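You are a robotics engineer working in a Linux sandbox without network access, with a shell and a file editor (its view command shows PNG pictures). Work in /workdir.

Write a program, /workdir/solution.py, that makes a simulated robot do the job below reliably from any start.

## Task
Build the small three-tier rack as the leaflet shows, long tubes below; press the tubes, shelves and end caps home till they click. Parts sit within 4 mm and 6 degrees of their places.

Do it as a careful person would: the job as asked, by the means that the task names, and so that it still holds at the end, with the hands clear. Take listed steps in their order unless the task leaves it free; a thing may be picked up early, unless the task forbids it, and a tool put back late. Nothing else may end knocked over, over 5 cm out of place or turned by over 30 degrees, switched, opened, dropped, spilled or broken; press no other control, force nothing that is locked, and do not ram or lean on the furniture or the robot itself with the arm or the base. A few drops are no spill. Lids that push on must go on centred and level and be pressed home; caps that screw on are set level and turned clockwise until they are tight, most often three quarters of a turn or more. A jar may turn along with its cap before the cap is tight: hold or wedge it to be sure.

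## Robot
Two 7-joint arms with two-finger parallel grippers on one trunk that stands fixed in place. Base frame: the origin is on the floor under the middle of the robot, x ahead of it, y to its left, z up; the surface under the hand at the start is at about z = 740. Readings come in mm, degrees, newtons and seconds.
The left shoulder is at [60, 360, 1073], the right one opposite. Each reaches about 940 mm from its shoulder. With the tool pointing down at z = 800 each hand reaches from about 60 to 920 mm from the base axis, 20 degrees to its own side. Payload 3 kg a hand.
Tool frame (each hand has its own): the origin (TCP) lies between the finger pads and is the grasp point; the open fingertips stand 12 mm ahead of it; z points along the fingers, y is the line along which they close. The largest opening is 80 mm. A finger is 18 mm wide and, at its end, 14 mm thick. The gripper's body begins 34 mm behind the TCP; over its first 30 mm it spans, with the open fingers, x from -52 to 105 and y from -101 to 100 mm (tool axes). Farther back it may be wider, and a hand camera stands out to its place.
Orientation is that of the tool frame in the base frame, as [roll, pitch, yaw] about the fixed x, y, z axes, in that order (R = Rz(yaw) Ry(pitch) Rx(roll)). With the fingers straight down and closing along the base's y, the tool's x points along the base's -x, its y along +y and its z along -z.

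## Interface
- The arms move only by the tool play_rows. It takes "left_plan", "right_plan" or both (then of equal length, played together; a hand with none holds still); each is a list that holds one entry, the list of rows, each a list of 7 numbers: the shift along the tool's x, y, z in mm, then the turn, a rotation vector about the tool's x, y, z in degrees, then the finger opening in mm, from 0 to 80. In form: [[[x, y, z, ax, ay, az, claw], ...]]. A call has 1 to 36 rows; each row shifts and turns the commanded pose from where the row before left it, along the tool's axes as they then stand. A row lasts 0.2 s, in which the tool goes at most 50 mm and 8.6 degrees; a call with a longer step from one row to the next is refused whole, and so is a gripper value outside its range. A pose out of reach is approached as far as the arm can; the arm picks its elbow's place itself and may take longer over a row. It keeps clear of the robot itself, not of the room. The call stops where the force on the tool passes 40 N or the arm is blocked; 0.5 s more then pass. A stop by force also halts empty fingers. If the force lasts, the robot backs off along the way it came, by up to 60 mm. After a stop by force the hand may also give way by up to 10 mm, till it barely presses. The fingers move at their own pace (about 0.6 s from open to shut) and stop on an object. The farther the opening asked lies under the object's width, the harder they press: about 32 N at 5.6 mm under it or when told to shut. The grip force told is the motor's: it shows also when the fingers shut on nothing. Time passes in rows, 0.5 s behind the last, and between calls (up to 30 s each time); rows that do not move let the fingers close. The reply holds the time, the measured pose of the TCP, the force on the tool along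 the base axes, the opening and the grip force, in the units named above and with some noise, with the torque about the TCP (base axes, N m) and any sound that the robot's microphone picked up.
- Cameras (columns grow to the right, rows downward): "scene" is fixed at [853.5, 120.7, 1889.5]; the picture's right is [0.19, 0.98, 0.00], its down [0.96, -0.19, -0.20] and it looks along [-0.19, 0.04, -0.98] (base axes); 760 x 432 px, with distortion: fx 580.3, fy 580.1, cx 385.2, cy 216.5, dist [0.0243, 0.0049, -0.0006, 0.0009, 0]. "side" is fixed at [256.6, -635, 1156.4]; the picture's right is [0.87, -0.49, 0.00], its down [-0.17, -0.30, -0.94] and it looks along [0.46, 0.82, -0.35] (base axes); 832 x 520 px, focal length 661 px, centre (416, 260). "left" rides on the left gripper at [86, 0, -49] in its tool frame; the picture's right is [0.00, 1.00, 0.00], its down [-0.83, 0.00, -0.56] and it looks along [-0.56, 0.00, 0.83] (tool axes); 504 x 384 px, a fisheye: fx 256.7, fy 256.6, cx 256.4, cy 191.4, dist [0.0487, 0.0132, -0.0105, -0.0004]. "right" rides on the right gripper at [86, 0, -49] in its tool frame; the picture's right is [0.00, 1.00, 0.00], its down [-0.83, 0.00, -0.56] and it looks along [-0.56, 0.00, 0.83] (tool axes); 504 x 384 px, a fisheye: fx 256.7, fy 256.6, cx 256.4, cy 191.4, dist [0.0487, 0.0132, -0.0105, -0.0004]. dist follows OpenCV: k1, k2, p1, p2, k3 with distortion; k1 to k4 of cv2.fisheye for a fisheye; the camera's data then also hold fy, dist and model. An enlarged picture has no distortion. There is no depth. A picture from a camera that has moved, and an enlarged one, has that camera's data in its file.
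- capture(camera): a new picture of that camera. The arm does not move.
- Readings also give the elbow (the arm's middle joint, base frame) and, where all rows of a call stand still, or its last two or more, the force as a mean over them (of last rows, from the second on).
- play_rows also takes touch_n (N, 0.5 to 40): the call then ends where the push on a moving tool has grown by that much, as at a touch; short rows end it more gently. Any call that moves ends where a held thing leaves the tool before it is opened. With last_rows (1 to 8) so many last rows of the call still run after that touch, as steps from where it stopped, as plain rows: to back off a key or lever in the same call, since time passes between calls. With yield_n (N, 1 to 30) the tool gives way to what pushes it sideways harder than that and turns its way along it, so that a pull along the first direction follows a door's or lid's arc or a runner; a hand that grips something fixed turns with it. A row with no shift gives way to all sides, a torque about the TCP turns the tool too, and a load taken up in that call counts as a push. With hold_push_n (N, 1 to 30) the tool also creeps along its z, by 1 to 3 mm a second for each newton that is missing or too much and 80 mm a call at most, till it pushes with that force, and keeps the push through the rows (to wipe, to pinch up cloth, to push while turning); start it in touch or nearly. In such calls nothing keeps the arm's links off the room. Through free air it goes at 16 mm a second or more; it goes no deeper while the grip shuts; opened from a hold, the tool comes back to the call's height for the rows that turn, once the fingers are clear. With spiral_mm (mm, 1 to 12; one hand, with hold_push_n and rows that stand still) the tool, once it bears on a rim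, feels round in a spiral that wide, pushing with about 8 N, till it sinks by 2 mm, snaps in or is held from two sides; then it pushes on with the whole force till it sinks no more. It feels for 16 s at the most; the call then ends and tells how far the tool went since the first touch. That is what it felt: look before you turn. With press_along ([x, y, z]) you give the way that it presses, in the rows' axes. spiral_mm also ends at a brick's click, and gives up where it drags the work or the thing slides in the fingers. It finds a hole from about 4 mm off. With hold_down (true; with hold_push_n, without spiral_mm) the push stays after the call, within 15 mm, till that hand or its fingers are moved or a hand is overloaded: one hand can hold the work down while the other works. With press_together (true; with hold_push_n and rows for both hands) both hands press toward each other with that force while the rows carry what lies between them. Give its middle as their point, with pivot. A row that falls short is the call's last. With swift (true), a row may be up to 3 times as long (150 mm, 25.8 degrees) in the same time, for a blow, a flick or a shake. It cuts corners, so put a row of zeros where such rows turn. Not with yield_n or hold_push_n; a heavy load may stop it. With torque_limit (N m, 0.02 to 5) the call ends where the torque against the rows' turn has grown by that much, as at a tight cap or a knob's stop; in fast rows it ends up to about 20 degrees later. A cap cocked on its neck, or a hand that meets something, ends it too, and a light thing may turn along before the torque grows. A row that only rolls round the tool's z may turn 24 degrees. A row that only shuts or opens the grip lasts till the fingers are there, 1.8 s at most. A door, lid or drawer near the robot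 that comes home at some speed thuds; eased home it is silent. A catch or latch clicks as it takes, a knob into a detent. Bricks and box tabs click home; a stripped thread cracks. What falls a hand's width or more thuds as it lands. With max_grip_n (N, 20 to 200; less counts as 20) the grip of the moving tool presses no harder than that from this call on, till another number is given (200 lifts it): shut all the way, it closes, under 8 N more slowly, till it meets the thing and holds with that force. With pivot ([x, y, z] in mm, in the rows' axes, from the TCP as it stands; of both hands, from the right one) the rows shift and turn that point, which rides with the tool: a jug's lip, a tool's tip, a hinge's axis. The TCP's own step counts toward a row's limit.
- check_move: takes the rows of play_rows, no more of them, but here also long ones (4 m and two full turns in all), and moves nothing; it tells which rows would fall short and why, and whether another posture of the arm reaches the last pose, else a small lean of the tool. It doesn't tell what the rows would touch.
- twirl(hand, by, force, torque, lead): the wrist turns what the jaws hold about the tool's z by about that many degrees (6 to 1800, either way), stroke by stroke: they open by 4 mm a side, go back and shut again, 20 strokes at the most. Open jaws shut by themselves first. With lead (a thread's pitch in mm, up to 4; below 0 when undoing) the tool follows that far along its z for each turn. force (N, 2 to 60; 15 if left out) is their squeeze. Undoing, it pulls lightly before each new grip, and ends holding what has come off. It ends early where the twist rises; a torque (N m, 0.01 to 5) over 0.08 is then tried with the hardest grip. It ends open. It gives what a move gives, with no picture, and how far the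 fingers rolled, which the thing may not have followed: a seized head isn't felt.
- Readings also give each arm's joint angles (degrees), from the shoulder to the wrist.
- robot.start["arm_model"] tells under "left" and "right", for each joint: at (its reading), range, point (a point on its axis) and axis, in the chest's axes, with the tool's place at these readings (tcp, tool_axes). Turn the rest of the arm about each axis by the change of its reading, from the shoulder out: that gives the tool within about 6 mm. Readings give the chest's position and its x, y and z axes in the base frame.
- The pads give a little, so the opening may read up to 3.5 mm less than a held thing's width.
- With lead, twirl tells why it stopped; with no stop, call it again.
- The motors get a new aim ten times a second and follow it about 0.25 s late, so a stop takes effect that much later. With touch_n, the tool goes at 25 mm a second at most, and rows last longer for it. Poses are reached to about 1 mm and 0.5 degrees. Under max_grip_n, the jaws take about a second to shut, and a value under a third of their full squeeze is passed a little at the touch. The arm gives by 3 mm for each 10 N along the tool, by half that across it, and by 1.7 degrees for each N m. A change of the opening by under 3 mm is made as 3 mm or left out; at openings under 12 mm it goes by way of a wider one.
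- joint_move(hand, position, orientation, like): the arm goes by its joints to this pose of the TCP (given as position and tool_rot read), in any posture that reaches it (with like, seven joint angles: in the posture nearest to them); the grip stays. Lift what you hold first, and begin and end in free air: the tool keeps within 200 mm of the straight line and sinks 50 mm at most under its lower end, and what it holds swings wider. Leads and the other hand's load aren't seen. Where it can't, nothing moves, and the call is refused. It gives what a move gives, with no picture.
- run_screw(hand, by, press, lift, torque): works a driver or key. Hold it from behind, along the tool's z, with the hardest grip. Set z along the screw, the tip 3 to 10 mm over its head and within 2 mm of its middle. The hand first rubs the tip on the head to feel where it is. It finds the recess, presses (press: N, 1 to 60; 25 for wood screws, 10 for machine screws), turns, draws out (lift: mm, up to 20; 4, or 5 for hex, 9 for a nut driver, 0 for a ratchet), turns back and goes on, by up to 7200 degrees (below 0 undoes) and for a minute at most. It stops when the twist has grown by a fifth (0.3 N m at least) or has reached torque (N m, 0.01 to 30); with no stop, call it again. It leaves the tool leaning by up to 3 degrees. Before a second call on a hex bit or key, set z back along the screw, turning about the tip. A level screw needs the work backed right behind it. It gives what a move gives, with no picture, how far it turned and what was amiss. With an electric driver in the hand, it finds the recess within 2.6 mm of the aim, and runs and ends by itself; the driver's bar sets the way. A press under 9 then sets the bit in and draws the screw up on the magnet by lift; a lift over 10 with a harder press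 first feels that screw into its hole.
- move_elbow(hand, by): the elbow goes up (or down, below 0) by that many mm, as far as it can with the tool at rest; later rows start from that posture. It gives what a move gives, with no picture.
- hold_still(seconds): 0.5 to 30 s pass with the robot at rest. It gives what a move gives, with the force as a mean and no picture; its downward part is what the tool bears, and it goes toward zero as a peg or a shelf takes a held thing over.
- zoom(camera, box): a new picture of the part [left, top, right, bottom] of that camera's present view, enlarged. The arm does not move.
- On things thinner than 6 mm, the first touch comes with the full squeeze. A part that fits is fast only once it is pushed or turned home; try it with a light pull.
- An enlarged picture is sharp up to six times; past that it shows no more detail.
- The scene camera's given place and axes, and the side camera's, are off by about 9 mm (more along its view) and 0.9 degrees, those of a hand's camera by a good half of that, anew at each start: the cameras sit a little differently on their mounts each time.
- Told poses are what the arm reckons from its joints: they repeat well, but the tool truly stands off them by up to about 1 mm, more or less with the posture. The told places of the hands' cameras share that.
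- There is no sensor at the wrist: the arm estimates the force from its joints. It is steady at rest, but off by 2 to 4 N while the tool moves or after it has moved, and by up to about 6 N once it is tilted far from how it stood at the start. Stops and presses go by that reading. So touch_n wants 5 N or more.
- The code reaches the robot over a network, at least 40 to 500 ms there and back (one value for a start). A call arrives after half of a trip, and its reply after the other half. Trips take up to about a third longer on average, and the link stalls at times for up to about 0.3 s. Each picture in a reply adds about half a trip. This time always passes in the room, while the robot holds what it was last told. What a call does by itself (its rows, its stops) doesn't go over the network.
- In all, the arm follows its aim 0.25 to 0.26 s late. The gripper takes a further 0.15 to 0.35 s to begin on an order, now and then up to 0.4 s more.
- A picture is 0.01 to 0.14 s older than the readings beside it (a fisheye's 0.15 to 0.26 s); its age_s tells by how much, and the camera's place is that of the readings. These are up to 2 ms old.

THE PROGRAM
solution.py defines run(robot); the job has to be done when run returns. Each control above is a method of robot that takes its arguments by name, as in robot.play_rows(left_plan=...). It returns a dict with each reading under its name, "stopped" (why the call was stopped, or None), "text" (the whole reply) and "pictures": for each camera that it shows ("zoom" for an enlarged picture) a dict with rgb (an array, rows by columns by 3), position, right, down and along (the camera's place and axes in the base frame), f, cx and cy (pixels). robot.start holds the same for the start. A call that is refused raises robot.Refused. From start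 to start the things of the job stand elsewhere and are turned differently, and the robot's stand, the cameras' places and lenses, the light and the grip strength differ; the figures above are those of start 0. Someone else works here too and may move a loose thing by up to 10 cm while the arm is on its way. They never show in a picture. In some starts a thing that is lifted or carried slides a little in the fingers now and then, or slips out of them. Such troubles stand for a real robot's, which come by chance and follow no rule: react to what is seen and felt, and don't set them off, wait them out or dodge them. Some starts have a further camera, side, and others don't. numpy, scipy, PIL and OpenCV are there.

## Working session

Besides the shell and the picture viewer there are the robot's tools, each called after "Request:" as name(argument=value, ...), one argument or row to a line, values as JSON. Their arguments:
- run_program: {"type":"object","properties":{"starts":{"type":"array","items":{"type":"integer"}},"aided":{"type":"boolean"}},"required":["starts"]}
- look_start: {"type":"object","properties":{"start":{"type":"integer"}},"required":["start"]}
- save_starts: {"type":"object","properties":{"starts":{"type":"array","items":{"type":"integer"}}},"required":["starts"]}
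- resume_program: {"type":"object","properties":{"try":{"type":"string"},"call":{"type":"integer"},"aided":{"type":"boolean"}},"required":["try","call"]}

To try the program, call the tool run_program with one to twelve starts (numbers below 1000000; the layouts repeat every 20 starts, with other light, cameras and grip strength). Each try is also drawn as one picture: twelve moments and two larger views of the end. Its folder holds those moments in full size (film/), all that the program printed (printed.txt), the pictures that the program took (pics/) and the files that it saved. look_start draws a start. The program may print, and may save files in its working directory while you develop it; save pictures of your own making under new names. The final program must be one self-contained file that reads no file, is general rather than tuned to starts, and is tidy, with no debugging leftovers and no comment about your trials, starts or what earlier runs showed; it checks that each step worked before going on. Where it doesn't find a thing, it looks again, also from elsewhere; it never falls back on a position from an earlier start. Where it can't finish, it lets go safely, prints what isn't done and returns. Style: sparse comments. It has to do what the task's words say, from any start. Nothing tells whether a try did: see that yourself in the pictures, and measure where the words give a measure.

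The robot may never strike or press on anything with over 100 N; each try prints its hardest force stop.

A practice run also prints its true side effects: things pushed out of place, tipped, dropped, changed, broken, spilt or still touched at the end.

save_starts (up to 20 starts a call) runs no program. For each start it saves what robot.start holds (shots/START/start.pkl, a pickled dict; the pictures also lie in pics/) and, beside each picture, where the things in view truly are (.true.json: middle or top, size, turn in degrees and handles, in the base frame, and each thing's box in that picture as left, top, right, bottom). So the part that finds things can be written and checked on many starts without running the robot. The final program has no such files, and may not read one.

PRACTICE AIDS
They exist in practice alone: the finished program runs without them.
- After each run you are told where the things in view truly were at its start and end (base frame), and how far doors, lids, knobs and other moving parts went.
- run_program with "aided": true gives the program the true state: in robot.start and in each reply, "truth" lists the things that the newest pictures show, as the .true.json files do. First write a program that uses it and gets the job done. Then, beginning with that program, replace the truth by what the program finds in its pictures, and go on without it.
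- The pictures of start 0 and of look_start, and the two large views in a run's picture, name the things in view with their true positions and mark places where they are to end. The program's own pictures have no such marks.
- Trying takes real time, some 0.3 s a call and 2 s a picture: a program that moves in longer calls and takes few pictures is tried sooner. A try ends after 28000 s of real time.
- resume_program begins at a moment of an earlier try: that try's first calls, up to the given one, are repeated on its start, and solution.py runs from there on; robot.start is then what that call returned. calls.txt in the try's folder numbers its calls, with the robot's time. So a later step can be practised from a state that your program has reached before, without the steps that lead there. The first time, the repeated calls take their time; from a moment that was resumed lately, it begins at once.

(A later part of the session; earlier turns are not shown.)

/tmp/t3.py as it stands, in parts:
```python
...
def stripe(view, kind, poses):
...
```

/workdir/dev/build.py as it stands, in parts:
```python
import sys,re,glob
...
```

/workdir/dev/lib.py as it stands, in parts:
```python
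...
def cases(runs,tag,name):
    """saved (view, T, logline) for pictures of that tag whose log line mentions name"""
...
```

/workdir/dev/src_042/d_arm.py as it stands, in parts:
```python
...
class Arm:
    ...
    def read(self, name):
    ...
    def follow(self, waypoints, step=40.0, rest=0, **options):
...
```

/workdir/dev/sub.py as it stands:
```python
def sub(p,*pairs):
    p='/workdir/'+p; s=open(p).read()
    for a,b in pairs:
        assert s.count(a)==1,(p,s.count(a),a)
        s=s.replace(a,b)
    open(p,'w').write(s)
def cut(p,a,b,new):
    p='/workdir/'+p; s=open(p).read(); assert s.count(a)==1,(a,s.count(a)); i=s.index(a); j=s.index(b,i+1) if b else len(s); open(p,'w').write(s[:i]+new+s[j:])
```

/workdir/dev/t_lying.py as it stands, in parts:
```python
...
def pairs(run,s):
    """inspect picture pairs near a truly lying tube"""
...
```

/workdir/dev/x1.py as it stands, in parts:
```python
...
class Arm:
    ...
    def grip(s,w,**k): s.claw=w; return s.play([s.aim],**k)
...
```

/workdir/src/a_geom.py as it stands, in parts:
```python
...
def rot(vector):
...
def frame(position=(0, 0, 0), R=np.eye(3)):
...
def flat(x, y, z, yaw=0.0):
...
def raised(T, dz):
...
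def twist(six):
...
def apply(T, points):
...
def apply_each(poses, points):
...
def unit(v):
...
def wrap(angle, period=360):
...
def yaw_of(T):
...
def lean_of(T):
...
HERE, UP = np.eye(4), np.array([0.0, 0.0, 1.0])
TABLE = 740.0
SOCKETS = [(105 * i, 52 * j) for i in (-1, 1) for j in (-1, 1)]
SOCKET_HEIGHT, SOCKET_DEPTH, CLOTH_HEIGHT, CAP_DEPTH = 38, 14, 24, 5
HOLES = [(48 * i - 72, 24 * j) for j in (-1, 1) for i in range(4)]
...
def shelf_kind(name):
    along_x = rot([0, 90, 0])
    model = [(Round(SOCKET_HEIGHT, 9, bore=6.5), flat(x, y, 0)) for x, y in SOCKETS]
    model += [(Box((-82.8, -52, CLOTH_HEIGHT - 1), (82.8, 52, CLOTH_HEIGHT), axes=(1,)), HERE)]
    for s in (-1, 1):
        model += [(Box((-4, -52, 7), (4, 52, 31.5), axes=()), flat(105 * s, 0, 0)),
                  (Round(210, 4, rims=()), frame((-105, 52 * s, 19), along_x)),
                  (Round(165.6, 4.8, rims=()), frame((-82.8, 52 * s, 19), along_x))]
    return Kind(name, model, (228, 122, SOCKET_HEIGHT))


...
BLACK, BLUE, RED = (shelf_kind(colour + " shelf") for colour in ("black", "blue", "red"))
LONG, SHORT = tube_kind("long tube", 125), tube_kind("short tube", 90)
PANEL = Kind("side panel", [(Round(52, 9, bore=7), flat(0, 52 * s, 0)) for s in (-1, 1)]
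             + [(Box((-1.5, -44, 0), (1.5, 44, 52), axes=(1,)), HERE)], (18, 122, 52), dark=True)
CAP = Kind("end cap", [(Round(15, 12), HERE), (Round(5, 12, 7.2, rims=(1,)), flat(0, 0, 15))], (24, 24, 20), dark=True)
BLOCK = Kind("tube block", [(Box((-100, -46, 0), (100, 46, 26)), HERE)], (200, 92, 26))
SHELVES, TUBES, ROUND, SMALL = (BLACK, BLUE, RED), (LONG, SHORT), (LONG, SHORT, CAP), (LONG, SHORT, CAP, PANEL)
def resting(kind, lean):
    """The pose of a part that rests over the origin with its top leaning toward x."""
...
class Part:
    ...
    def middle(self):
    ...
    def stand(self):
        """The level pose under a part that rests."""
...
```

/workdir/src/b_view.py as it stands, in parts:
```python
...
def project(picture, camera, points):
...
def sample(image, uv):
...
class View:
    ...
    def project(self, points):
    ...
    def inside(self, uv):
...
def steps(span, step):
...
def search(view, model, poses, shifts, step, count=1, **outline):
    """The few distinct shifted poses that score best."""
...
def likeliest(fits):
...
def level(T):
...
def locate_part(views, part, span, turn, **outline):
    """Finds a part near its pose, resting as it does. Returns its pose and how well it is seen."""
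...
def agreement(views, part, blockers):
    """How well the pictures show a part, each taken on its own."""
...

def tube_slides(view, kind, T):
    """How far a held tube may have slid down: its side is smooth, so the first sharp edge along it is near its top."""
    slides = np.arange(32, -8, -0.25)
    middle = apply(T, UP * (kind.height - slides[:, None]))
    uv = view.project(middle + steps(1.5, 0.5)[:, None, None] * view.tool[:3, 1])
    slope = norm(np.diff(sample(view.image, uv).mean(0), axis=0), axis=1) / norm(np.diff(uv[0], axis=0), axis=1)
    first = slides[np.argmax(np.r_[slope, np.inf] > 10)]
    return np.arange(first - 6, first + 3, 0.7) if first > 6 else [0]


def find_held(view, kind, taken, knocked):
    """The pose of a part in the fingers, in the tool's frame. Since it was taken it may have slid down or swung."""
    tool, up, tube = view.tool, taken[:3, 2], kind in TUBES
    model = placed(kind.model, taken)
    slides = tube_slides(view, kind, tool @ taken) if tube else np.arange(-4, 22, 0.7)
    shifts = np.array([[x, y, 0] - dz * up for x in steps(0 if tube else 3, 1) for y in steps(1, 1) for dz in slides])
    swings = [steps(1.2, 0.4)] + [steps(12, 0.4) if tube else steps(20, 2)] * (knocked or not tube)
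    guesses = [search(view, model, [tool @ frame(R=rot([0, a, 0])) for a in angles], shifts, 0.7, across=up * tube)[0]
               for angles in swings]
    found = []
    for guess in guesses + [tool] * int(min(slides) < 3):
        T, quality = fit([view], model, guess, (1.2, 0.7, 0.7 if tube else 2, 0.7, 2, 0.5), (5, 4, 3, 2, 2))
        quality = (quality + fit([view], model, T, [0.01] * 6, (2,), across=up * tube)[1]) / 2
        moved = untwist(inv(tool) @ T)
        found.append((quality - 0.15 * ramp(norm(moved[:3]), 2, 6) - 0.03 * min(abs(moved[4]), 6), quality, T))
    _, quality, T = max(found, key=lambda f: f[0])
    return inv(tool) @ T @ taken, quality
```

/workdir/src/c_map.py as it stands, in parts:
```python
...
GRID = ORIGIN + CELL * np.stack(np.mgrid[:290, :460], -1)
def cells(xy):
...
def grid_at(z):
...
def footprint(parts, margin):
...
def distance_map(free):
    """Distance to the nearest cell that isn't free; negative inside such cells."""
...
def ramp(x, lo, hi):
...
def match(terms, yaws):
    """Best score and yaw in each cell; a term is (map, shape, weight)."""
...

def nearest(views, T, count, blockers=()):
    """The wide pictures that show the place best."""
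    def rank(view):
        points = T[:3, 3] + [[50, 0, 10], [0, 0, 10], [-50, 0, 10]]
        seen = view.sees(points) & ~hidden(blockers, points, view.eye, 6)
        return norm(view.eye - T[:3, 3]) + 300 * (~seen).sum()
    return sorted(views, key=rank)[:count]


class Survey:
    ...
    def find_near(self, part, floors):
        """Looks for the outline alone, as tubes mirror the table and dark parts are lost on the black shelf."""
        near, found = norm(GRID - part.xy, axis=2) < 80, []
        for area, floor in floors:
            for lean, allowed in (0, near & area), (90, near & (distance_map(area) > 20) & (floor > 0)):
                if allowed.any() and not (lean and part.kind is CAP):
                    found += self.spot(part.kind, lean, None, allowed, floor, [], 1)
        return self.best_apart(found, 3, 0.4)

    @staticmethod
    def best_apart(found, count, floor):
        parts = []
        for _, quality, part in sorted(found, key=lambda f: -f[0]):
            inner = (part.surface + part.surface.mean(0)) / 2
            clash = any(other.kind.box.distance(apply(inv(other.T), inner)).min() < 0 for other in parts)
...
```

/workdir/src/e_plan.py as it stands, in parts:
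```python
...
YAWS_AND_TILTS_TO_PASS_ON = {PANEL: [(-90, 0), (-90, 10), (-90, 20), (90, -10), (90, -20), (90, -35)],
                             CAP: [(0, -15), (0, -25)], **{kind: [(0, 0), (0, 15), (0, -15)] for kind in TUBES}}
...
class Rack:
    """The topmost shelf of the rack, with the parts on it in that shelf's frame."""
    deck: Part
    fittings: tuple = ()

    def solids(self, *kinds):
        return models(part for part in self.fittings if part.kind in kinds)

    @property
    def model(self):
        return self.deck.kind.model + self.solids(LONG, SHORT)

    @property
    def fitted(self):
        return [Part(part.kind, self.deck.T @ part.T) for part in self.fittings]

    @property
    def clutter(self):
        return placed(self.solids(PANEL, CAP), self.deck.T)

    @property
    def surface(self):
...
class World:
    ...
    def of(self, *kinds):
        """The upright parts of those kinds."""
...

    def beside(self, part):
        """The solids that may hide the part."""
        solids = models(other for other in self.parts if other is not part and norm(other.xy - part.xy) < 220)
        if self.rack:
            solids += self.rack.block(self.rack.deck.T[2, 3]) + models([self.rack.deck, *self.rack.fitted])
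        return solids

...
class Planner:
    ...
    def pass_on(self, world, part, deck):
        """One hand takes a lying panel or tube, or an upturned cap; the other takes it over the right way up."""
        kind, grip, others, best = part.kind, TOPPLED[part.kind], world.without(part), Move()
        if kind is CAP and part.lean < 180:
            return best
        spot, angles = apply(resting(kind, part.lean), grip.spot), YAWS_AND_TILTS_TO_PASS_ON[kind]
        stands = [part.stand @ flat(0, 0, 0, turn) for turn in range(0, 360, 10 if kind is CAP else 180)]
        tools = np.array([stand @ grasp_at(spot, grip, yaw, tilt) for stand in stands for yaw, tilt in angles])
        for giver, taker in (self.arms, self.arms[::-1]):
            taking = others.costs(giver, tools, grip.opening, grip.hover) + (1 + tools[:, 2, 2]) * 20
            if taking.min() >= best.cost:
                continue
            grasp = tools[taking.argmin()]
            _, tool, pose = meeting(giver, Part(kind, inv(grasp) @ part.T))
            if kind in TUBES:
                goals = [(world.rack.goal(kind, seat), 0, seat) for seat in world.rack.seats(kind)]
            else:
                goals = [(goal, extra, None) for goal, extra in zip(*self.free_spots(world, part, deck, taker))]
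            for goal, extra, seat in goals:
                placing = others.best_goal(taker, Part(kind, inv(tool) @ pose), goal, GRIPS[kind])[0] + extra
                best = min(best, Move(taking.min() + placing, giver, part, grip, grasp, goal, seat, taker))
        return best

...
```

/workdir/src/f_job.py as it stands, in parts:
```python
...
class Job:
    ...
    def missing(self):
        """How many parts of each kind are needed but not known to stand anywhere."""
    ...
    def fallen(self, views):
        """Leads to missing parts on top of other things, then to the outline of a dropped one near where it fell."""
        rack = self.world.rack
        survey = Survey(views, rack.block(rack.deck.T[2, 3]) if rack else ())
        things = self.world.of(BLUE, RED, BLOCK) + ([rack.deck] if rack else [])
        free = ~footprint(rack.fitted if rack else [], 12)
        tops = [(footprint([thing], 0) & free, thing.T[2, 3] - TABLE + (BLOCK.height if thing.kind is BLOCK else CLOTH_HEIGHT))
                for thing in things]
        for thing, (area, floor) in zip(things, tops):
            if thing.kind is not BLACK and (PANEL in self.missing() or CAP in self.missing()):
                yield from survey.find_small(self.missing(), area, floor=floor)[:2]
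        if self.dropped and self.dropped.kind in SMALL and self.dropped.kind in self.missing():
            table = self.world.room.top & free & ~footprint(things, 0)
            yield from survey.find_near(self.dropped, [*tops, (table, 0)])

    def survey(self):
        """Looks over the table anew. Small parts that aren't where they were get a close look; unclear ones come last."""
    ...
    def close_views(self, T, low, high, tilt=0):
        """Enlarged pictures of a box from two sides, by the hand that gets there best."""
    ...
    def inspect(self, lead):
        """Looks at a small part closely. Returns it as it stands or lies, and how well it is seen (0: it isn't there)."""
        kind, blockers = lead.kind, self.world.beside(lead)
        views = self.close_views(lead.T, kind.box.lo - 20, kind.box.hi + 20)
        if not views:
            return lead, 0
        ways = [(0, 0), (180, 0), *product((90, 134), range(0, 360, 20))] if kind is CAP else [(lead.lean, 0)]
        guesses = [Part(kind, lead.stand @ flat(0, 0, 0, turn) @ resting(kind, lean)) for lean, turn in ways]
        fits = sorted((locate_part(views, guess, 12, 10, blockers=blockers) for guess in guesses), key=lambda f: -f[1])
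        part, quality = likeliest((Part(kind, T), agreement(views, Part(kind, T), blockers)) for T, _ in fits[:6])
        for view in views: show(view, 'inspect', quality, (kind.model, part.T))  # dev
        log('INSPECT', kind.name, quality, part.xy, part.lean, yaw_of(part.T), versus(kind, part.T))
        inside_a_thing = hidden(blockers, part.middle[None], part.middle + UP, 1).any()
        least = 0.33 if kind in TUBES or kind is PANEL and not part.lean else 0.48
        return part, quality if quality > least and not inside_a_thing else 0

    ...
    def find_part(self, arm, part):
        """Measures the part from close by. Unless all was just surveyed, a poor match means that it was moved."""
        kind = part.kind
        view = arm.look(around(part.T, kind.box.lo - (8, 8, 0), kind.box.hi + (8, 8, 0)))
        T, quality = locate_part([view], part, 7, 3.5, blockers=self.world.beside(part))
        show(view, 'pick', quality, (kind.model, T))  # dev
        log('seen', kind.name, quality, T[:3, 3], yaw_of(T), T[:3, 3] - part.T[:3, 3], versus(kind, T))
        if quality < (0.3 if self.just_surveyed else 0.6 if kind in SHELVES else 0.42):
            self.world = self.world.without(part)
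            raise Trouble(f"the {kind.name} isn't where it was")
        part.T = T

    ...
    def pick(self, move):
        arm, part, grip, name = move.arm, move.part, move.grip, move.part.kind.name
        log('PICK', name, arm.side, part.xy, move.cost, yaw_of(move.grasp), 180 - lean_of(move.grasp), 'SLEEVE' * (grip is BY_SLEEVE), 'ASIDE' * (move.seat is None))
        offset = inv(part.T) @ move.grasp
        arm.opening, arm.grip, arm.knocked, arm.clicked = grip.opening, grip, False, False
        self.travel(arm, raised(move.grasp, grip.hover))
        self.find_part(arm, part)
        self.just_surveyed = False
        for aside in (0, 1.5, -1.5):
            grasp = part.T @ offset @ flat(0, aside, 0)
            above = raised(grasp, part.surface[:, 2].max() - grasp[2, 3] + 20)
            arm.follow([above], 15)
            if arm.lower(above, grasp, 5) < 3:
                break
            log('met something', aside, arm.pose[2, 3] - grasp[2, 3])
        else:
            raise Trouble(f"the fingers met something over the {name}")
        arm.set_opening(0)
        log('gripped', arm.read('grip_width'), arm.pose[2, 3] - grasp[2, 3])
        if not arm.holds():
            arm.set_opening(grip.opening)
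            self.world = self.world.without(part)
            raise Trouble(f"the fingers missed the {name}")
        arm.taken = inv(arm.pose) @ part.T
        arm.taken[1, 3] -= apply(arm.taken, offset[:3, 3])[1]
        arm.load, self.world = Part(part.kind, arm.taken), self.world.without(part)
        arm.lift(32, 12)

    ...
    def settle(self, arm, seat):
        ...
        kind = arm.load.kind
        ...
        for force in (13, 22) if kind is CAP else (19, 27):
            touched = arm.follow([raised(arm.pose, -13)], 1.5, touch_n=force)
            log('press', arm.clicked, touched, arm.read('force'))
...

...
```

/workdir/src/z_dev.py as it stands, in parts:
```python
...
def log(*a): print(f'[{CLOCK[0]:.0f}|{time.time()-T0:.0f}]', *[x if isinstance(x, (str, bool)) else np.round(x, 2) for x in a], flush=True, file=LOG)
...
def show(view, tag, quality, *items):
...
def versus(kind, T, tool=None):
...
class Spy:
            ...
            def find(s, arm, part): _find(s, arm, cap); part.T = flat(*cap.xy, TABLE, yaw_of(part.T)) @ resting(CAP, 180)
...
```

```bash
cd /workdir; cp -r src dev/src_044; cat > /tmp/e.py <<'E'
exec(open('dev/sub.py').read())
sub('src/c_map.py',
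('''def nearest(views, T, count, blockers=()):''',
'''def relief(things):
    """The height of the table, or of the shelf or block on it, in each cell."""
    heights = np.full(GRID.shape[:2], TABLE)
    for thing in things:
        x, y, _ = abs(apply(inv(thing.T), grid_at(0))).transpose(2, 0, 1)
        shelf = [((x < 83) & (y < 56), CLOTH_HEIGHT), ((abs(x - 105) < 6) & (y < 56), BAR_HEIGHT),
                 (np.hypot(x - 105, y - 52) < 9, SOCKET_HEIGHT)]
        for area, height in [((x < 100) & (y < 46), BLOCK.height)] if thing.kind is BLOCK else shelf:
            heights[area] = thing.T[2, 3] + height
    return heights


def lay(tube, stands, heights):
    """How a tube rests along the x axis of each level pose: with its middle as low as can be."""
    along, tilts = np.linspace(-0.5, 0.5, 31) * tube.height, np.arange(-20, 21)
    under = heights[cells(apply_each(stands, along[:, None] * [1, 0, 0]))]
    middles = (under[:, None] - np.tan(np.radians(tilts))[:, None] * along).max(2) + 0.01 * abs(tilts)
    leaning = np.array([frame(R=rot([0, 90 - tilt, 0])) @ flat(0, 0, -tube.height / 2) for tilt in tilts])
    poses = stands @ leaning[middles.argmin(1)]
    poses[:, 2, 3] += middles.min(1) + tube.size[0] / 2 - stands[:, 2, 3]
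    return poses


def best_lying(views, tube, stands, heights):
    """A lying tube's edges mirror what lies round it, but its back shows as a pale stripe. Returns the best match."""
    poses, beyond, scores = lay(tube, stands, heights), np.array([3, 6, 9]), 0
    points = apply_each(poses, np.r_[-beyond, tube.height + beyond, np.linspace(2, tube.height - 2, 24)][:, None] * UP)
    for view in views:
        pale, aside = np.log(view.image.min(2) + 15), unit(np.cross(poses[:, None, :3, 2], points - view.eye))
        left, right, *back = (sample(pale, view.project(points + k * aside)) for k in (-7.5, 7.5, -3, -1, 1, 3))
        contrast = np.maximum(np.mean(back, axis=0) - np.maximum(left, right), 0)
        shown = contrast / (contrast + 0.25) * view.inside(view.project(points))
        scores += (shown[:, 6:].mean(1) - 0.5 * shown[:, :6].mean(1)) / len(views)
    return Part(tube, poses[scores.argmax()]), scores.max()


def locate_lying(views, tube, heights):
    for span, step in (14, 2), (2.4, 0.6):
        moves = np.array([flat(2 * x, y, 0, turn) for x, y, turn in product(steps(span, step), repeat=3)])
        tube, quality = best_lying(views, tube.kind, level(tube.stand) @ moves, heights)
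    return tube, quality


def nearest(views, T, count, blockers=()):'''),
('''            for lean, allowed in (0, near & area), (90, near & (distance_map(area) > 20) & (floor > 0)):
                if allowed.any() and not (lean and part.kind is CAP):
                    found += self.spot(part.kind, lean, None, allowed, floor, [], 1)
        return self.best_apart(found, 3, 0.4)
''','''            for lean, allowed in (0, near & area), (90, near & (distance_map(area) > 20) & (floor > 0)):
                if allowed.any() and (not lean or part.kind is PANEL):
                    found += self.spot(part.kind, lean, None, allowed, floor, [], 1)
        return self.best_apart(found, 3, 0.4)

    def find_lying_near(self, tube, heights):
        views, shifts = self.nearest(tube.T, 3), np.array([flat(x, y, 0) for x in steps(110, 12) for y in steps(110, 3)])
        found = [best_lying(views, tube.kind, flat(*tube.xy, TABLE, yaw) @ shifts, heights) for yaw in range(0, 180, 4)]
        return self.best_apart([(quality, quality, part) for part, quality in found], 3, 0.27)
'''))
sub('src/a_geom.py',
('SOCKET_HEIGHT, SOCKET_DEPTH, CLOTH_HEIGHT, CAP_DEPTH = 38, 14, 24, 5','SOCKET_HEIGHT, SOCKET_DEPTH, BAR_HEIGHT, CLOTH_HEIGHT, CAP_DEPTH = 38, 14, 31.5, 24, 5'),
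('(4, 52, 31.5)','(4, 52, BAR_HEIGHT)'))
sub('src/e_plan.py',
('''    def beside(self, part):''','''    @property
    def large(self):
        """The things that a part may fall onto."""
        return self.of(BLUE, RED, BLOCK) + ([self.rack.deck] if self.rack else [])

    def beside(self, part):'''),
('''        spot, angles = apply(resting(kind, part.lean), grip.spot), YAWS_AND_TILTS_TO_PASS_ON[kind]
        stands = [part.stand @ flat(0, 0, 0, turn) for turn in range(0, 360, 10 if kind is CAP else 180)]
''','''        rest, angles = resting(kind, 180 if kind is CAP else 90), YAWS_AND_TILTS_TO_PASS_ON[kind]
        stands = [part.T @ inv(rest) @ flat(0, 0, 0, turn) for turn in range(0, 360, 10 if kind is CAP else 180)]
        spot = apply(rest, grip.spot)
'''))
sub('src/f_job.py',
('''        things = self.world.of(BLUE, RED, BLOCK) + ([rack.deck] if rack else [])
        free = ~footprint(rack.fitted if rack else [], 12)
''','''        things, free = self.world.large, ~footprint(rack.fitted if rack else [], 12)
'''),
('''        if self.dropped and self.dropped.kind in SMALL and''','''        if self.dropped and self.dropped.kind in TUBES and self.dropped.kind in self.missing():
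            yield from survey.find_lying_near(self.dropped, relief(things))
        if self.dropped and self.dropped.kind in SMALL and'''),
('''        views = self.close_views(lead.T, kind.box.lo - 20, kind.box.hi + 20)
        if not views:
            return lead, 0
''','''        views = self.close_views(lead.T, kind.box.lo - 20, kind.box.hi + 20)
        if not views:
            return lead, 0
        if kind in TUBES and lead.lean:
            part, quality = locate_lying(views, lead, relief(self.world.large))
            for view in views: show(view, 'inspect', quality, (kind.model, part.T))  # dev
            log('INSPECT', kind.name, quality, part.xy, part.lean, yaw_of(part.T), versus(kind, part.T))
            return part, quality if quality > 0.4 else 0
'''),
('''        T, quality = locate_part([view], part, 7, 3.5, blockers=self.world.beside(part))
''','''        if kind in TUBES and part.lean:
            seen, quality = locate_lying([view], part, relief(self.world.large))
            T = seen.T
        else:
            T, quality = locate_part([view], part, 7, 3.5, blockers=self.world.beside(part))
'''))
E
python3 /tmp/e.py; cat > /tmp/t6.py <<'E'
__name__='x'
exec(open('/workdir/dev/t_lying.py').read())
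H=relief([])
for run,s in (('035',113),('036',118),('036',119)):
    for n,vs,part,tr,q,rack in pairs(run,s)[:12]:
        p,q2=locate_lying(vs,part,H); real=tr and norm(tr['centre']-part.middle)<24
        print(n,q,round(q2,2),real and (tr['centre']-p.middle)@p.stand[:3,:3],real and round(wrap(tr['yaw']-90-yaw_of(p.T),180)))
for v,T,line in cases('035_start113 036_start11[89] 044_*','pick','tube'):
    if lean_of(T)>45:
        p,q=locate_lying([v],Part(LONG if 'long' in line else SHORT,T),np.full(H.shape,T[2,3]-5)); print(v.file,round(q,2),(p.middle-Part(p.kind,T).middle),line.split('tube')[1][:6],line[line.find('T['):])
E
OMP_NUM_THREADS=1 python3 /tmp/t6.py
```

```text
113/o104 0.75 0.37 [ 0.23 -0.23  0.  ] 1
113/o183 0.73 0.4 [-0.02 -0.4   0.  ] 1
113/o227 0.58 0.38 [ 0.37 -0.84  0.  ] 1
113/o233 0.55 0.37 [-2.76 -1.23  0.  ] 1
113/o239 0.61 0.37 [-0.36 -1.57  0.  ] 1
113/o245 0.64 0.37 [0.37 1.32 0.  ] 0
113/o251 0.61 0.36 [-0.33 -0.88  0.  ] 1
113/o257 0.26 0.33 [-0.55 -1.67  0.  ] 0
113/o264 0.6 0.35 [-3.07 -1.28  0.  ] 1
113/o268 0.29 0.4 [-0.92 -0.61  0.  ] 0
113/o271 0.54 0.48 [-0.4  -1.32  0.  ] 1
113/o277 0.39 0.35 [-1.29 -0.73  0.  ] 0
118/o038 0.41 0.61 [-0.63  0.23  0.  ] 0
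118/o044 0.49 0.61 [-0.82  0.33  0.  ] 0
119/o036 0.43 0.52 [-3.18 -0.04  0.  ] 1
119/o055 0.43 0.53 [-5.46  0.33  0.  ] 1
035_start113/o226_pick 0.14 [-2.7  19.04  0.  ]  0.72  T[-1.2 -1.1  0. ] tilt 90/90.0 dyaw 89
035_start113/o232_pick 0.49 [-3.98 -0.37  0.  ]  0.85  T[-0.1 -2.   0. ] tilt 90/90.0 dyaw 90
035_start113/o238_pick 0.49 [-4.38 -0.44  0.  ]  0.83  T[-0.5 -2.   0. ] tilt 90/90.0 dyaw -90
035_start113/o244_pick 0.49 [-3.98 -0.43  0.  ]  0.84  T[-0.7 -2.2  0. ] tilt 90/90.0 dyaw 90
035_start113/o250_pick 0.49 [-3.98 -0.38  0.  ]  0.87  T[-0.3 -2.4  0. ] tilt 90/90.0 dyaw 90
035_start113/o256_pick 0.48 [-9.15 -0.91  0.  ]  0.86  T[-1.  -1.8  0. ] tilt 90/90.0 dyaw -90
035_start113/o267_pick 0.48 [3.98 0.43 0.  ]  0.78  T[ 1.4 -2.3  0. ] tilt 90/90.0 dyaw 90
035_start113/o276_pick 0.35 [ 4.04 -0.24  0.  ]  0.78  T[ 0.6 -1.6  0. ] tilt 90/90.0 dyaw 90
035_start113/o283_pick 0.49 [-7.97 -0.75  0.  ]  0.82  T[ 0.3 -1.3  0. ] tilt 90/90.0 dyaw 90
035_start113/o286_pick 0.32 [ 5.23 -0.07  0.  ]  0.84  T[-1.3 -2.4  0. ] tilt 90/90.0 dyaw -90
035_start113/o289_pick 0.5 [-3.98 -0.37  0.  ]  0.86  T[-1.1 -1.6  0. ] tilt 90/90.0 dyaw 90
035_start113/o294_pick 0.48 [-3.19 -0.31  0.  ]  0.81  T[ 0.2 -1.2  0. ] tilt 90/90.0 dyaw 89
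035_start113/o297_pick 0.5 [-7.96 -0.84  0.  ]  0.79  T[ 0.2 -1.9  0. ] tilt 90/90.0 dyaw -90
035_start113/o304_pick 0.48 [-6.77 -0.68  0.  ]  0.79  T[ 1.5 -1.7  0. ] tilt 90/90.0 dyaw -90
035_start113/o311_pick 0.31 [ 5.23 -0.1   0.  ]  0.85  T[-0.8 -1.9  0. ] tilt 90/90.0 dyaw 90
035_start113/o314_pick 0.5 [-8.82 -0.29  0.  ]  0.86  T[-0.9 -1.9  0. ] tilt 90/90.0 dyaw -90
035_start113/o317_pick 0.49 [-8.81 -0.33  0.  ]  0.83  T[ 0.1 -1.5  0. ] tilt 90/90.0 dyaw 90
035_start113/o320_pick 0.5 [-4.04  0.23  0.  ]  0.8 [ T[-0.3 -1.5  0. ] tilt 90/90.0 dyaw 90
035_start113/o323_pick 0.5 [-3.98 -0.41  0.  ]  0.85  T[-0.9 -1.5  0. ] tilt 90/90.0 dyaw -90
036_start118/o047_pick 0.47 [ 0.11 -0.99  0.  ]  0.61  T[-0.6  0.9  0. ] tilt 90/90.0 dyaw 90
044_start154/o196_pick 0.68 [2.64 3.   0.  ]  0.63  T[-1.   0.8 -0. ] tilt 90/90.0 dyaw -90
044_start155/o050_pick 0.37 [-13.35 -13.8    0.  ]  0.44  T[-3.3 -4.4  0. ] tilt 90/90.0 dyaw 90
044_start156/o034_pick 0.64 [10.52 13.61  0.  ]  0.45  T[-2.9 -5.1  5. ] tilt 86/90.0 dyaw -87
044_start156/o170_pick 0.65 [7.01 5.46 0.  ]  0.45  T[0.6 0.5 7. ] tilt 97/90.0 dyaw -89
044_start156/o185_pick 0.68 [-1.   -0.66  0.  ]  0.6 [ T[0.8 2.  7. ] tilt 97/90.0 dyaw -89
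044_start156/o202_pick 0.69 [-1.33 -0.17  0.  ]  0.59  T[0.9 1.9 7. ] tilt 97/90.0 dyaw -89
044_start157/o113_pick 0.58 [ 1.49 -2.44  0.  ]  0.58  T[ 1.6 -5.1 -0. ] tilt 90/90.0 dyaw 90
044_start157/o161_pick 0.52 [0.26 3.12 0.  ]  0.35  T[-0.3  6.   0. ] tilt 90/90.0 dyaw -90
044_start158/o042_pick 0.68 [-2.25 -3.05  0.  ]  0.46  T[-1.3 -4.7  0. ] tilt 90/90.0 dyaw 90
```

```bash
cd /workdir; python3 dev/tile.py /tmp/a.jpg 4 400 runs/035_start113/{o226_pick,o232_pick,o227_inspect,o228_inspect,o104_inspect,o105_inspect}.jpg runs/044_start157/o161_pick.jpg runs/044_start158/o042_pick.jpg
```

```text
(no output)
```

View /tmp/a.jpg

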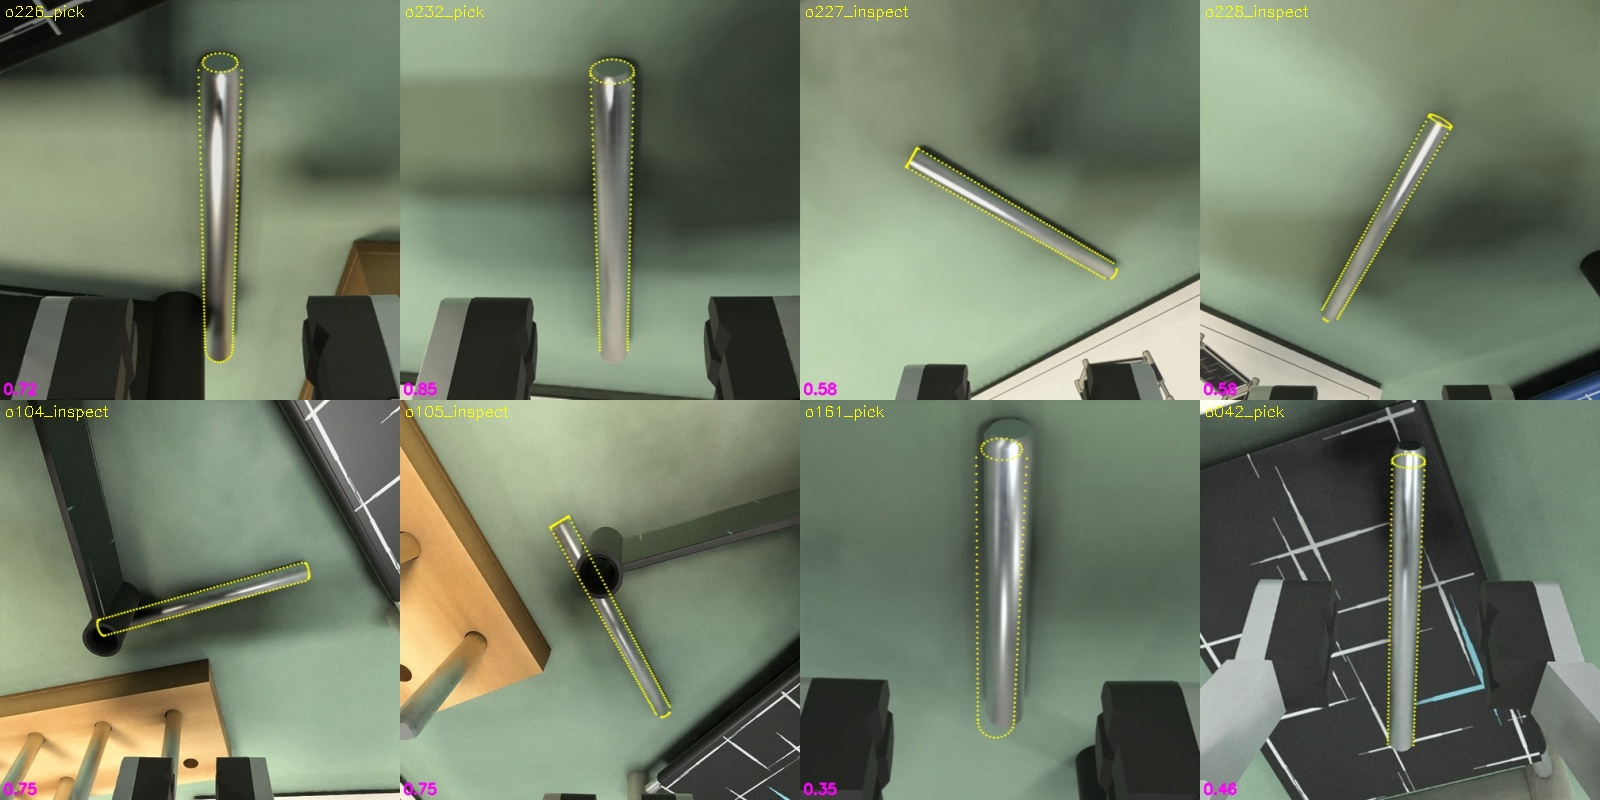

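```bash
cd /workdir; cat > /tmp/e.py <<'E'
exec(open('dev/sub.py').read())
sub('src/a_geom.py',
('''    @property
    def stand(self):''','''    @property
    def rolls(self):
        return self.kind in TUBES and self.lean > 0

    @property
    def stand(self):'''))
sub('src/f_job.py',
('''        if kind in TUBES and part.lean:
            seen, quality = locate_lying([view], part, relief(self.world.large))
            T = seen.T
        else:
            T, quality = locate_part([view], part, 7, 3.5, blockers=self.world.beside(part))
''','''        T, quality = locate_part([view], part, 7, 3.5, blockers=self.world.beside(part))
'''),
('''        if kind in TUBES and lead.lean:
            part, quality = locate_lying(views, lead, relief(self.world.large))
            for view in views: show(view, 'inspect', quality, (kind.model, part.T))  # dev
            log('INSPECT', kind.name, quality, part.xy, part.lean, yaw_of(part.T), versus(kind, part.T))
            return part, quality if quality > 0.4 else 0
''',''),
('''        part, quality = likeliest((Part(kind, T), agreement(views, Part(kind, T), blockers)) for T, _ in fits[:6])
''','''        found = [(Part(kind, T), agreement(views, Part(kind, T), blockers)) for T, _ in fits[:6]]
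        if lead.rolls:
            found = [locate_lying(views, lead, relief(self.world.large))] + found * int(lead.middle[2] < TABLE + 6)
        part, quality = likeliest(found)
'''),
('''        self.find_part(arm, part)
''','''        if not part.rolls:
            self.find_part(arm, part)
'''),
('''            touched = arm.follow([raised(arm.pose, -13)], 1.5, touch_n=force)''',
'''            touched = arm.follow([raised(arm.pose, -13 if kind is CAP else -18)], 1.5, touch_n=force)'''))
sub('src/b_view.py',
('def tube_slides(view, kind, T):','def tube_slides(view, kind, T, knocked):'),
('slides = np.arange(32, -8, -0.25)','slides = np.arange(32, -12, -0.25)'),
('if first > 6 else [0]','if first > 6 or knocked else [0]'),
('tube_slides(view, kind, tool @ taken) if','tube_slides(view, kind, tool @ taken, knocked) if'))
E
python3 /tmp/e.py; sed -n '/^\[.*PICK long tube left .460/,+32p' runs/044_start156/log.txt | cut -c1-190
```

```text
[496|612] PICK long tube left [460.03 -57.54] 8.94 -122.11 15.0  
[502|617]    pic o034_pick
[502|617] seen long tube 0.45 [ 426.33 -102.98  769.  ] 56.44 [-0.48  7.49  0.  ] T[-2.9 -5.1  5. ] tilt 86/90.0 dyaw -87
[507|621] gripped 8.7 -0.22
[522|637]    .. right [ 520.5  -30.7 1219.4] [-0.5  -0.92 -1.    0.1   0.   -0.  ] [-1.7 -0.6  0.2] 36.0   [31.0, -10.8, -5.0, 118.5, 46.5, 59.1, 5.6]
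[523|639]    .. right [ 520.5  -31.1 1219.7] [ 0.   -0.07 -0.49 -0.1   0.07 -0.07] [-2.2  2.   1.3] 9.3   [31.0, -10.8, -5.1, 118.6, 46.7, 59.1, 5.4]
[523|639] handover 9.3 [-2.2  2.   1.3] [-0.5  -0.99 -1.49  0.    0.07 -0.07] [-0.46 -0.3   0.39  0.16 -0.1  -0.36] [28.4, -8.3, -0.2, 119.8, 31.2, 57.4, -75.9] [31.0, -10.8, -5.1, 118.6, 46
[541|662] held long tube 0.43 [-0.32 -1.61  0.12  0.19 -1.61  0.  ]
[541|662]    pic o035_held
[541|662]    true T[ 1.5  0.9 -5.6] tilt 0/1.9 dyaw -57
[541|663]    pic o036_rack
[541|663] rack 0.82 [491.04  -0.9  740.09] 44.69 [ 2.16 -1.92  0.09]
[541|663] align [ 1.44 -3.53 50.92 -1.88  0.19  0.14]
[543|666] held long tube 0.34 [-0.24 -0.51 -0.    0.77 -0.3  -0.  ]
[543|666]    pic o037_held
[543|666]    true T[ 0.9  0.4 -5.3] tilt 2/1.5 dyaw -57
[543|666]    pic o038_rack
[543|666] rack 0.85 [491.25  -1.05 740.05] 44.71 [ 0.21 -0.15  0.05]
[543|666] align [-0.64  2.8  52.24  1.23  0.87  0.03]
[545|669] held long tube 0.46 [-0.58 -0.64 -0.23  0.77 -0.94  0.  ]
[545|669]    pic o039_held
[545|669]    true T[ 1.5 -0.1 -5.9] tilt 2/0.3 dyaw -57
[545|669]    pic o040_rack
[545|669] rack 0.85 [491.18  -0.98 740.04] 44.72 [-0.07  0.06  0.04]
[545|669] align [-0.36 -0.93 50.63 -0.21 -0.23  0.1 ]
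[550|674] short 1.53 [-1.7 -2.3 -1.7] [ 0.17 -0.13  0.25]
[552|677]    .. right [380.6 -39.2 864.9] [-0.27  0.32 -5.6   0.1  -0.    0.  ] [-3.6 -3.7  6.8] 9.3   
[552|677] press False False [-3.6 -3.7  6.8]
[556|682] held long tube 0.4 [-0.22 -1.84 -0.03  0.12 -0.34 -0.  ]
[556|682]    pic o041_held
[556|682]    true T[ 1.3  0.9 -5.9] tilt 2/0.8 dyaw -57
[556|683]    pic o042_rack
[556|683] rack 0.85 [488.87  -2.33 740.03] 45.16 [-2.31 -1.35  0.03]
```

```bash
cd /workdir; cat > /tmp/t7.py <<'E'
exec(open('/workdir/dev/lib.py').read())
import re
C=cases('044_* 043_*','held','tube'); E=[]
for v,T,line in C:
    kind=LONG if 'long' in line else SHORT
    moved=np.array(re.search(r'\[([^\[]*)\]$',line)[1].split(),float)
    taken=inv(twist(moved))@inv(v.tool)@T
    L=open('/workdir/runs/'+v.file.split('/')[0]+'/log.txt').read().splitlines(); i=[k for k,l in enumerate(L) if l.endswith(v.file.split('/')[1])][0]
    m=re.search(r'T\[(.*?)\]',L[i+1])
    if not m: continue
    tr=Part(kind,inv(v.tool)@T).middle+np.array(m[1].split(),float)
    P,q=find_held(v,kind,taken,True); e=tr-Part(kind,P).middle; old=np.array(m[1].split(),float)
    E.append((e,old))
    if abs(e[2])>2 or abs(old[2])>2 or norm(e[:2]-old[:2])>1: print(v.file,round(q,2),'old',old,'new',e)
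print(len(E),np.abs(np.array(E)).mean(0))
E
OMP_NUM_THREADS=1 python3 /tmp/t7.py
```

```text
044_start155/o051_held 0.88 old [-1.8  0.9  4.6] new [-0.7   0.88  0.17]
044_start156/o035_held 0.56 old [ 1.5  0.9 -5.6] new [0.19 1.3  0.31]
044_start156/o037_held 0.62 old [ 0.9  0.4 -5.3] new [0.43 1.26 0.33]
044_start156/o039_held 0.47 old [ 1.5 -0.1 -5.9] new [ 1.49 -0.12 -5.9 ]
044_start156/o041_held 0.6 old [ 1.3  0.9 -5.9] new [0.52 0.92 0.26]
044_start156/o043_held 0.33 old [ 0.5  0.  -5.5] new [ 0.58 -0.   -5.44]
044_start156/o045_held 0.44 old [ 3.3  0.8 -6.2] new [ 3.17  0.82 -6.2 ]
044_start156/o047_held 0.67 old [-1.   0.8 -6.9] new [ 1.23  0.75 -0.46]
044_start156/o049_held 0.33 old [ 0.7  1.1 -7. ] new [ 5.47  0.55 -7.65]
044_start156/o051_held 0.38 old [ 6.1  0.7 -7.5] new [ 6.06  0.69 -7.51]
044_start156/o053_held 0.39 old [-1.   0.9 -7.2] new [ 5.73  1.27 -7.75]
044_start156/o055_held 0.63 old [ 7.2  0.1 -7.6] new [ 1.04  0.9  -0.47]
044_start156/o057_held 0.42 old [ 7.   0.3 -7.3] new [ 7.05  0.3  -7.31]
044_start156/o059_held 0.64 old [ 5.7  0.1 -6.9] new [ 0.52  0.26 -0.13]
044_start156/o061_held 0.65 old [ 5.6  1.  -7.2] new [ 0.45  1.09 -0.35]
044_start156/o063_held 0.6 old [ 5.2  1.2 -7.1] new [ 0.81  1.32 -0.53]
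044_start156/o065_held 0.35 old [ 7.6  0.1 -7.3] new [ 7.68  0.14 -7.25]
044_start156/o067_held 0.34 old [ 5.9  0.3 -6.9] new [ 6.12  0.12 -6.92]
044_start156/o069_held 0.64 old [ 5.4  0.4 -7.3] new [0.64 0.61 0.07]
044_start156/o072_held 0.27 old [ 9.5 -2.4 -8.2] new [ 9.87 -0.31 -8.03]
044_start156/o074_held 0.64 old [ 9.1 -1.8 -7.3] new [0.77 1.2  0.23]
044_start156/o076_held 0.27 old [ 0.5  1.3 -7.4] new [ 8.78 -1.99 -8.4 ]
044_start156/o078_held 0.47 old [ 8.2  0.4 -8.1] new [ 8.07  0.66 -1.18]
044_start156/o080_held 0.64 old [ 0.1  0.9 -7.3] new [1.3  0.89 0.12]
044_start156/o082_held 0.47 old [ 6.3  0.6 -7.8] new [ 8.02  0.53 -0.77]
044_start156/o084_held 0.25 old [ 0.1  1.3 -7. ] new [ 7.82  0.59 -7.91]
044_start156/o086_held 0.49 old [ 7.3  0.  -8.1] new [ 7.55  0.23 -1.07]
044_start156/o088_held 0.74 old [ 0.1  0.6 -6.7] new [-0.46  0.62 -0.1 ]
044_start156/o090_held 0.56 old [ 7.6  0.1 -7.5] new [ 7.13  0.49 -0.99]
044_start156/o092_held 0.72 old [ 0.6  1.2 -7. ] new [-0.02  1.37 -0.43]
044_start156/o094_held 0.33 old [ 7.9  0.  -7.8] new [ 7.9  -0.   -7.82]
044_start156/o096_held 0.74 old [-0.2  0.7 -6.3] new [0.33 0.7  0.26]
044_start156/o098_held 0.59 old [ 6.8  0.3 -7.5] new [ 7.04  0.29 -0.33]
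044_start156/o100_held 0.38 old [ 8.7 -0.  -7.6] new [ 8.73  0.02 -7.59]
044_start156/o102_held 0.74 old [ 1.   1.3 -6.8] new [ 0.52  1.28 -0.31]
044_start156/o104_held 0.51 old [ 7.6  0.4 -7.8] new [ 7.7   0.63 -0.89]
044_start156/o106_held 0.29 old [-0.3  1.6 -6.4] new [ 8.08 -0.19 -7.4 ]
044_start156/o108_held 0.47 old [ 7.8  0.2 -8.1] new [ 8.04  0.21 -1.45]
044_start156/o110_held 0.24 old [ 0.6  0.4 -7.3] new [ 9.24 -0.61 -8.31]
044_start156/o112_held 0.47 old [ 8.5  0.3 -8.3] new [ 8.33  0.66 -1.28]
044_start156/o114_held 0.27 old [ 9.5 -0.3 -8.2] new [ 9.54 -0.22 -8.2 ]
044_start156/o116_held 0.33 old [ 0.5  1.1 -6.6] new [ 9.38  0.06 -7.56]
044_start156/o118_held 0.46 old [ 8.   0.6 -7.9] new [ 7.92  0.64 -0.82]
044_start156/o120_held 0.26 old [ 9.7 -2.  -7.8] new [10.19 -0.63 -7.73]
044_start156/o122_held 0.24 old [ 0.1  0.7 -6.7] new [ 9.3  -0.45 -7.78]
044_start156/o124_held 0.26 old [ 18.3  -0.5 -12.4] new [ 17.98  -0.69 -12.23]
044_start156/o127_held 0.29 old [ 17.3  -1.  -12. ] new [ 17.44  -1.42 -11.96]
044_start156/o129_held 0.37 old [ 16.8  -0.9 -11.9] new [ 17.09  -0.91 -11.87]
044_start156/o131_held 0.33 old [ 18.5  -0.5 -12. ] new [ 18.49  -0.51 -12.  ]
044_start156/o133_held 0.24 old [ 16.6  -0.7 -12. ] new [ 17.5   -1.21 -11.71]
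044_start156/o135_held 0.31 old [ 17.9  -0.1 -11.6] new [ 18.35  -0.87 -11.57]
044_start156/o137_held 0.26 old [ 17.4  -1.1 -11.9] new [ 17.49  -1.59 -11.87]
044_start156/o139_held 0.33 old [ 17.7  -1.3 -11.9] new [ 17.75  -1.3  -11.9 ]
044_start156/o141_held 0.28 old [ 17.2  -1.9 -11.3] new [ 17.23  -1.86 -11.31]
044_start156/o143_held 0.3 old [ 17.3  -0.5 -12. ] new [ 17.45  -1.84 -11.98]
044_start156/o145_held 0.27 old [ 18.   -0.3 -12.1] new [ 17.84  -0.98 -12.03]
044_start156/o147_held 0.62 old [ 17.9  -1.7 -11.9] new [ 9.16  0.08 -0.67]
044_start156/o149_held 0.3 old [ 17.9  -1.6 -11.1] new [ 17.91  -1.56 -11.12]
044_start156/o151_held 0.25 old [ 16.4  -0.2 -11.9] new [ 16.37  -0.58 -11.64]
138 [[3.67 0.59 2.47]
 [3.53 0.58 3.69]]
```

```bash
cd /workdir; cat > /tmp/e.py <<'E'
exec(open('dev/sub.py').read())
sub('src/b_view.py',
('''        found.append((quality - 0.15 * ramp(norm(moved[:3]), 2, 6) - 0.03 * min(abs(moved[4]), 6), quality, T))
''','''        doubt = 0.15 * ramp(norm(moved[:3]), 2, 6) + 0.03 * min(abs(moved[4]), 6)
        found.append((quality - doubt * (0.3 if knocked and tube else 1), quality, T))
'''))
E
python3 /tmp/e.py; OMP_NUM_THREADS=1 python3 /tmp/t7.py | awk 'NR<26 || /^[0-9]+ \[/ || !/156/'
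```

```text
044_start155/o051_held 0.88 old [-1.8  0.9  4.6] new [-0.7   0.88  0.17]
044_start156/o035_held 0.56 old [ 1.5  0.9 -5.6] new [0.19 1.3  0.31]
044_start156/o037_held 0.62 old [ 0.9  0.4 -5.3] new [0.43 1.26 0.33]
044_start156/o039_held 0.59 old [ 1.5 -0.1 -5.9] new [-0.06  0.8  -0.12]
044_start156/o041_held 0.6 old [ 1.3  0.9 -5.9] new [0.52 0.92 0.26]
044_start156/o043_held 0.52 old [ 0.5  0.  -5.5] new [-7.94  0.48 -1.81]
044_start156/o045_held 0.54 old [ 3.3  0.8 -6.2] new [2.89 1.17 0.59]
044_start156/o047_held 0.67 old [-1.   0.8 -6.9] new [ 1.23  0.75 -0.46]
044_start156/o049_held 0.61 old [ 0.7  1.1 -7. ] new [ 0.27  1.19 -0.  ]
044_start156/o051_held 0.65 old [ 6.1  0.7 -7.5] new [0.09 1.3  0.2 ]
044_start156/o053_held 0.55 old [-1.   0.9 -7.2] new [ 0.14  1.52 -0.36]
044_start156/o055_held 0.63 old [ 7.2  0.1 -7.6] new [ 1.04  0.9  -0.47]
044_start156/o057_held 0.69 old [ 7.   0.3 -7.3] new [0.52 0.56 0.55]
044_start156/o059_held 0.64 old [ 5.7  0.1 -6.9] new [ 0.52  0.26 -0.13]
044_start156/o061_held 0.65 old [ 5.6  1.  -7.2] new [ 0.45  1.09 -0.35]
044_start156/o063_held 0.6 old [ 5.2  1.2 -7.1] new [ 0.81  1.32 -0.53]
044_start156/o065_held 0.49 old [ 7.6  0.1 -7.3] new [ 3.93  0.48 -0.39]
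044_start156/o067_held 0.58 old [ 5.9  0.3 -6.9] new [0.09 0.71 0.77]
044_start156/o069_held 0.64 old [ 5.4  0.4 -7.3] new [0.64 0.61 0.07]
044_start156/o072_held 0.37 old [ 9.5 -2.4 -8.2] new [ 7.55  0.69 -1.21]
044_start156/o074_held 0.64 old [ 9.1 -1.8 -7.3] new [0.77 1.2  0.23]
044_start156/o076_held 0.37 old [ 0.5  1.3 -7.4] new [ 7.91  0.92 -1.32]
044_start156/o078_held 0.55 old [ 8.2  0.4 -8.1] new [1.65 1.08 3.05]
044_start156/o080_held 0.64 old [ 0.1  0.9 -7.3] new [1.3  0.89 0.12]
044_start156/o082_held 0.47 old [ 6.3  0.6 -7.8] new [ 8.02  0.53 -0.77]
138 [[2.9  0.64 1.  ]
 [3.53 0.58 3.69]]
```

```bash
cd /workdir; python3 dev/build.py dev save deck; python3 -c "import ast;ast.parse(open('solution.py').read())"; wc -l solution.py
```

```text
2234 lines
2234 solution.py
```

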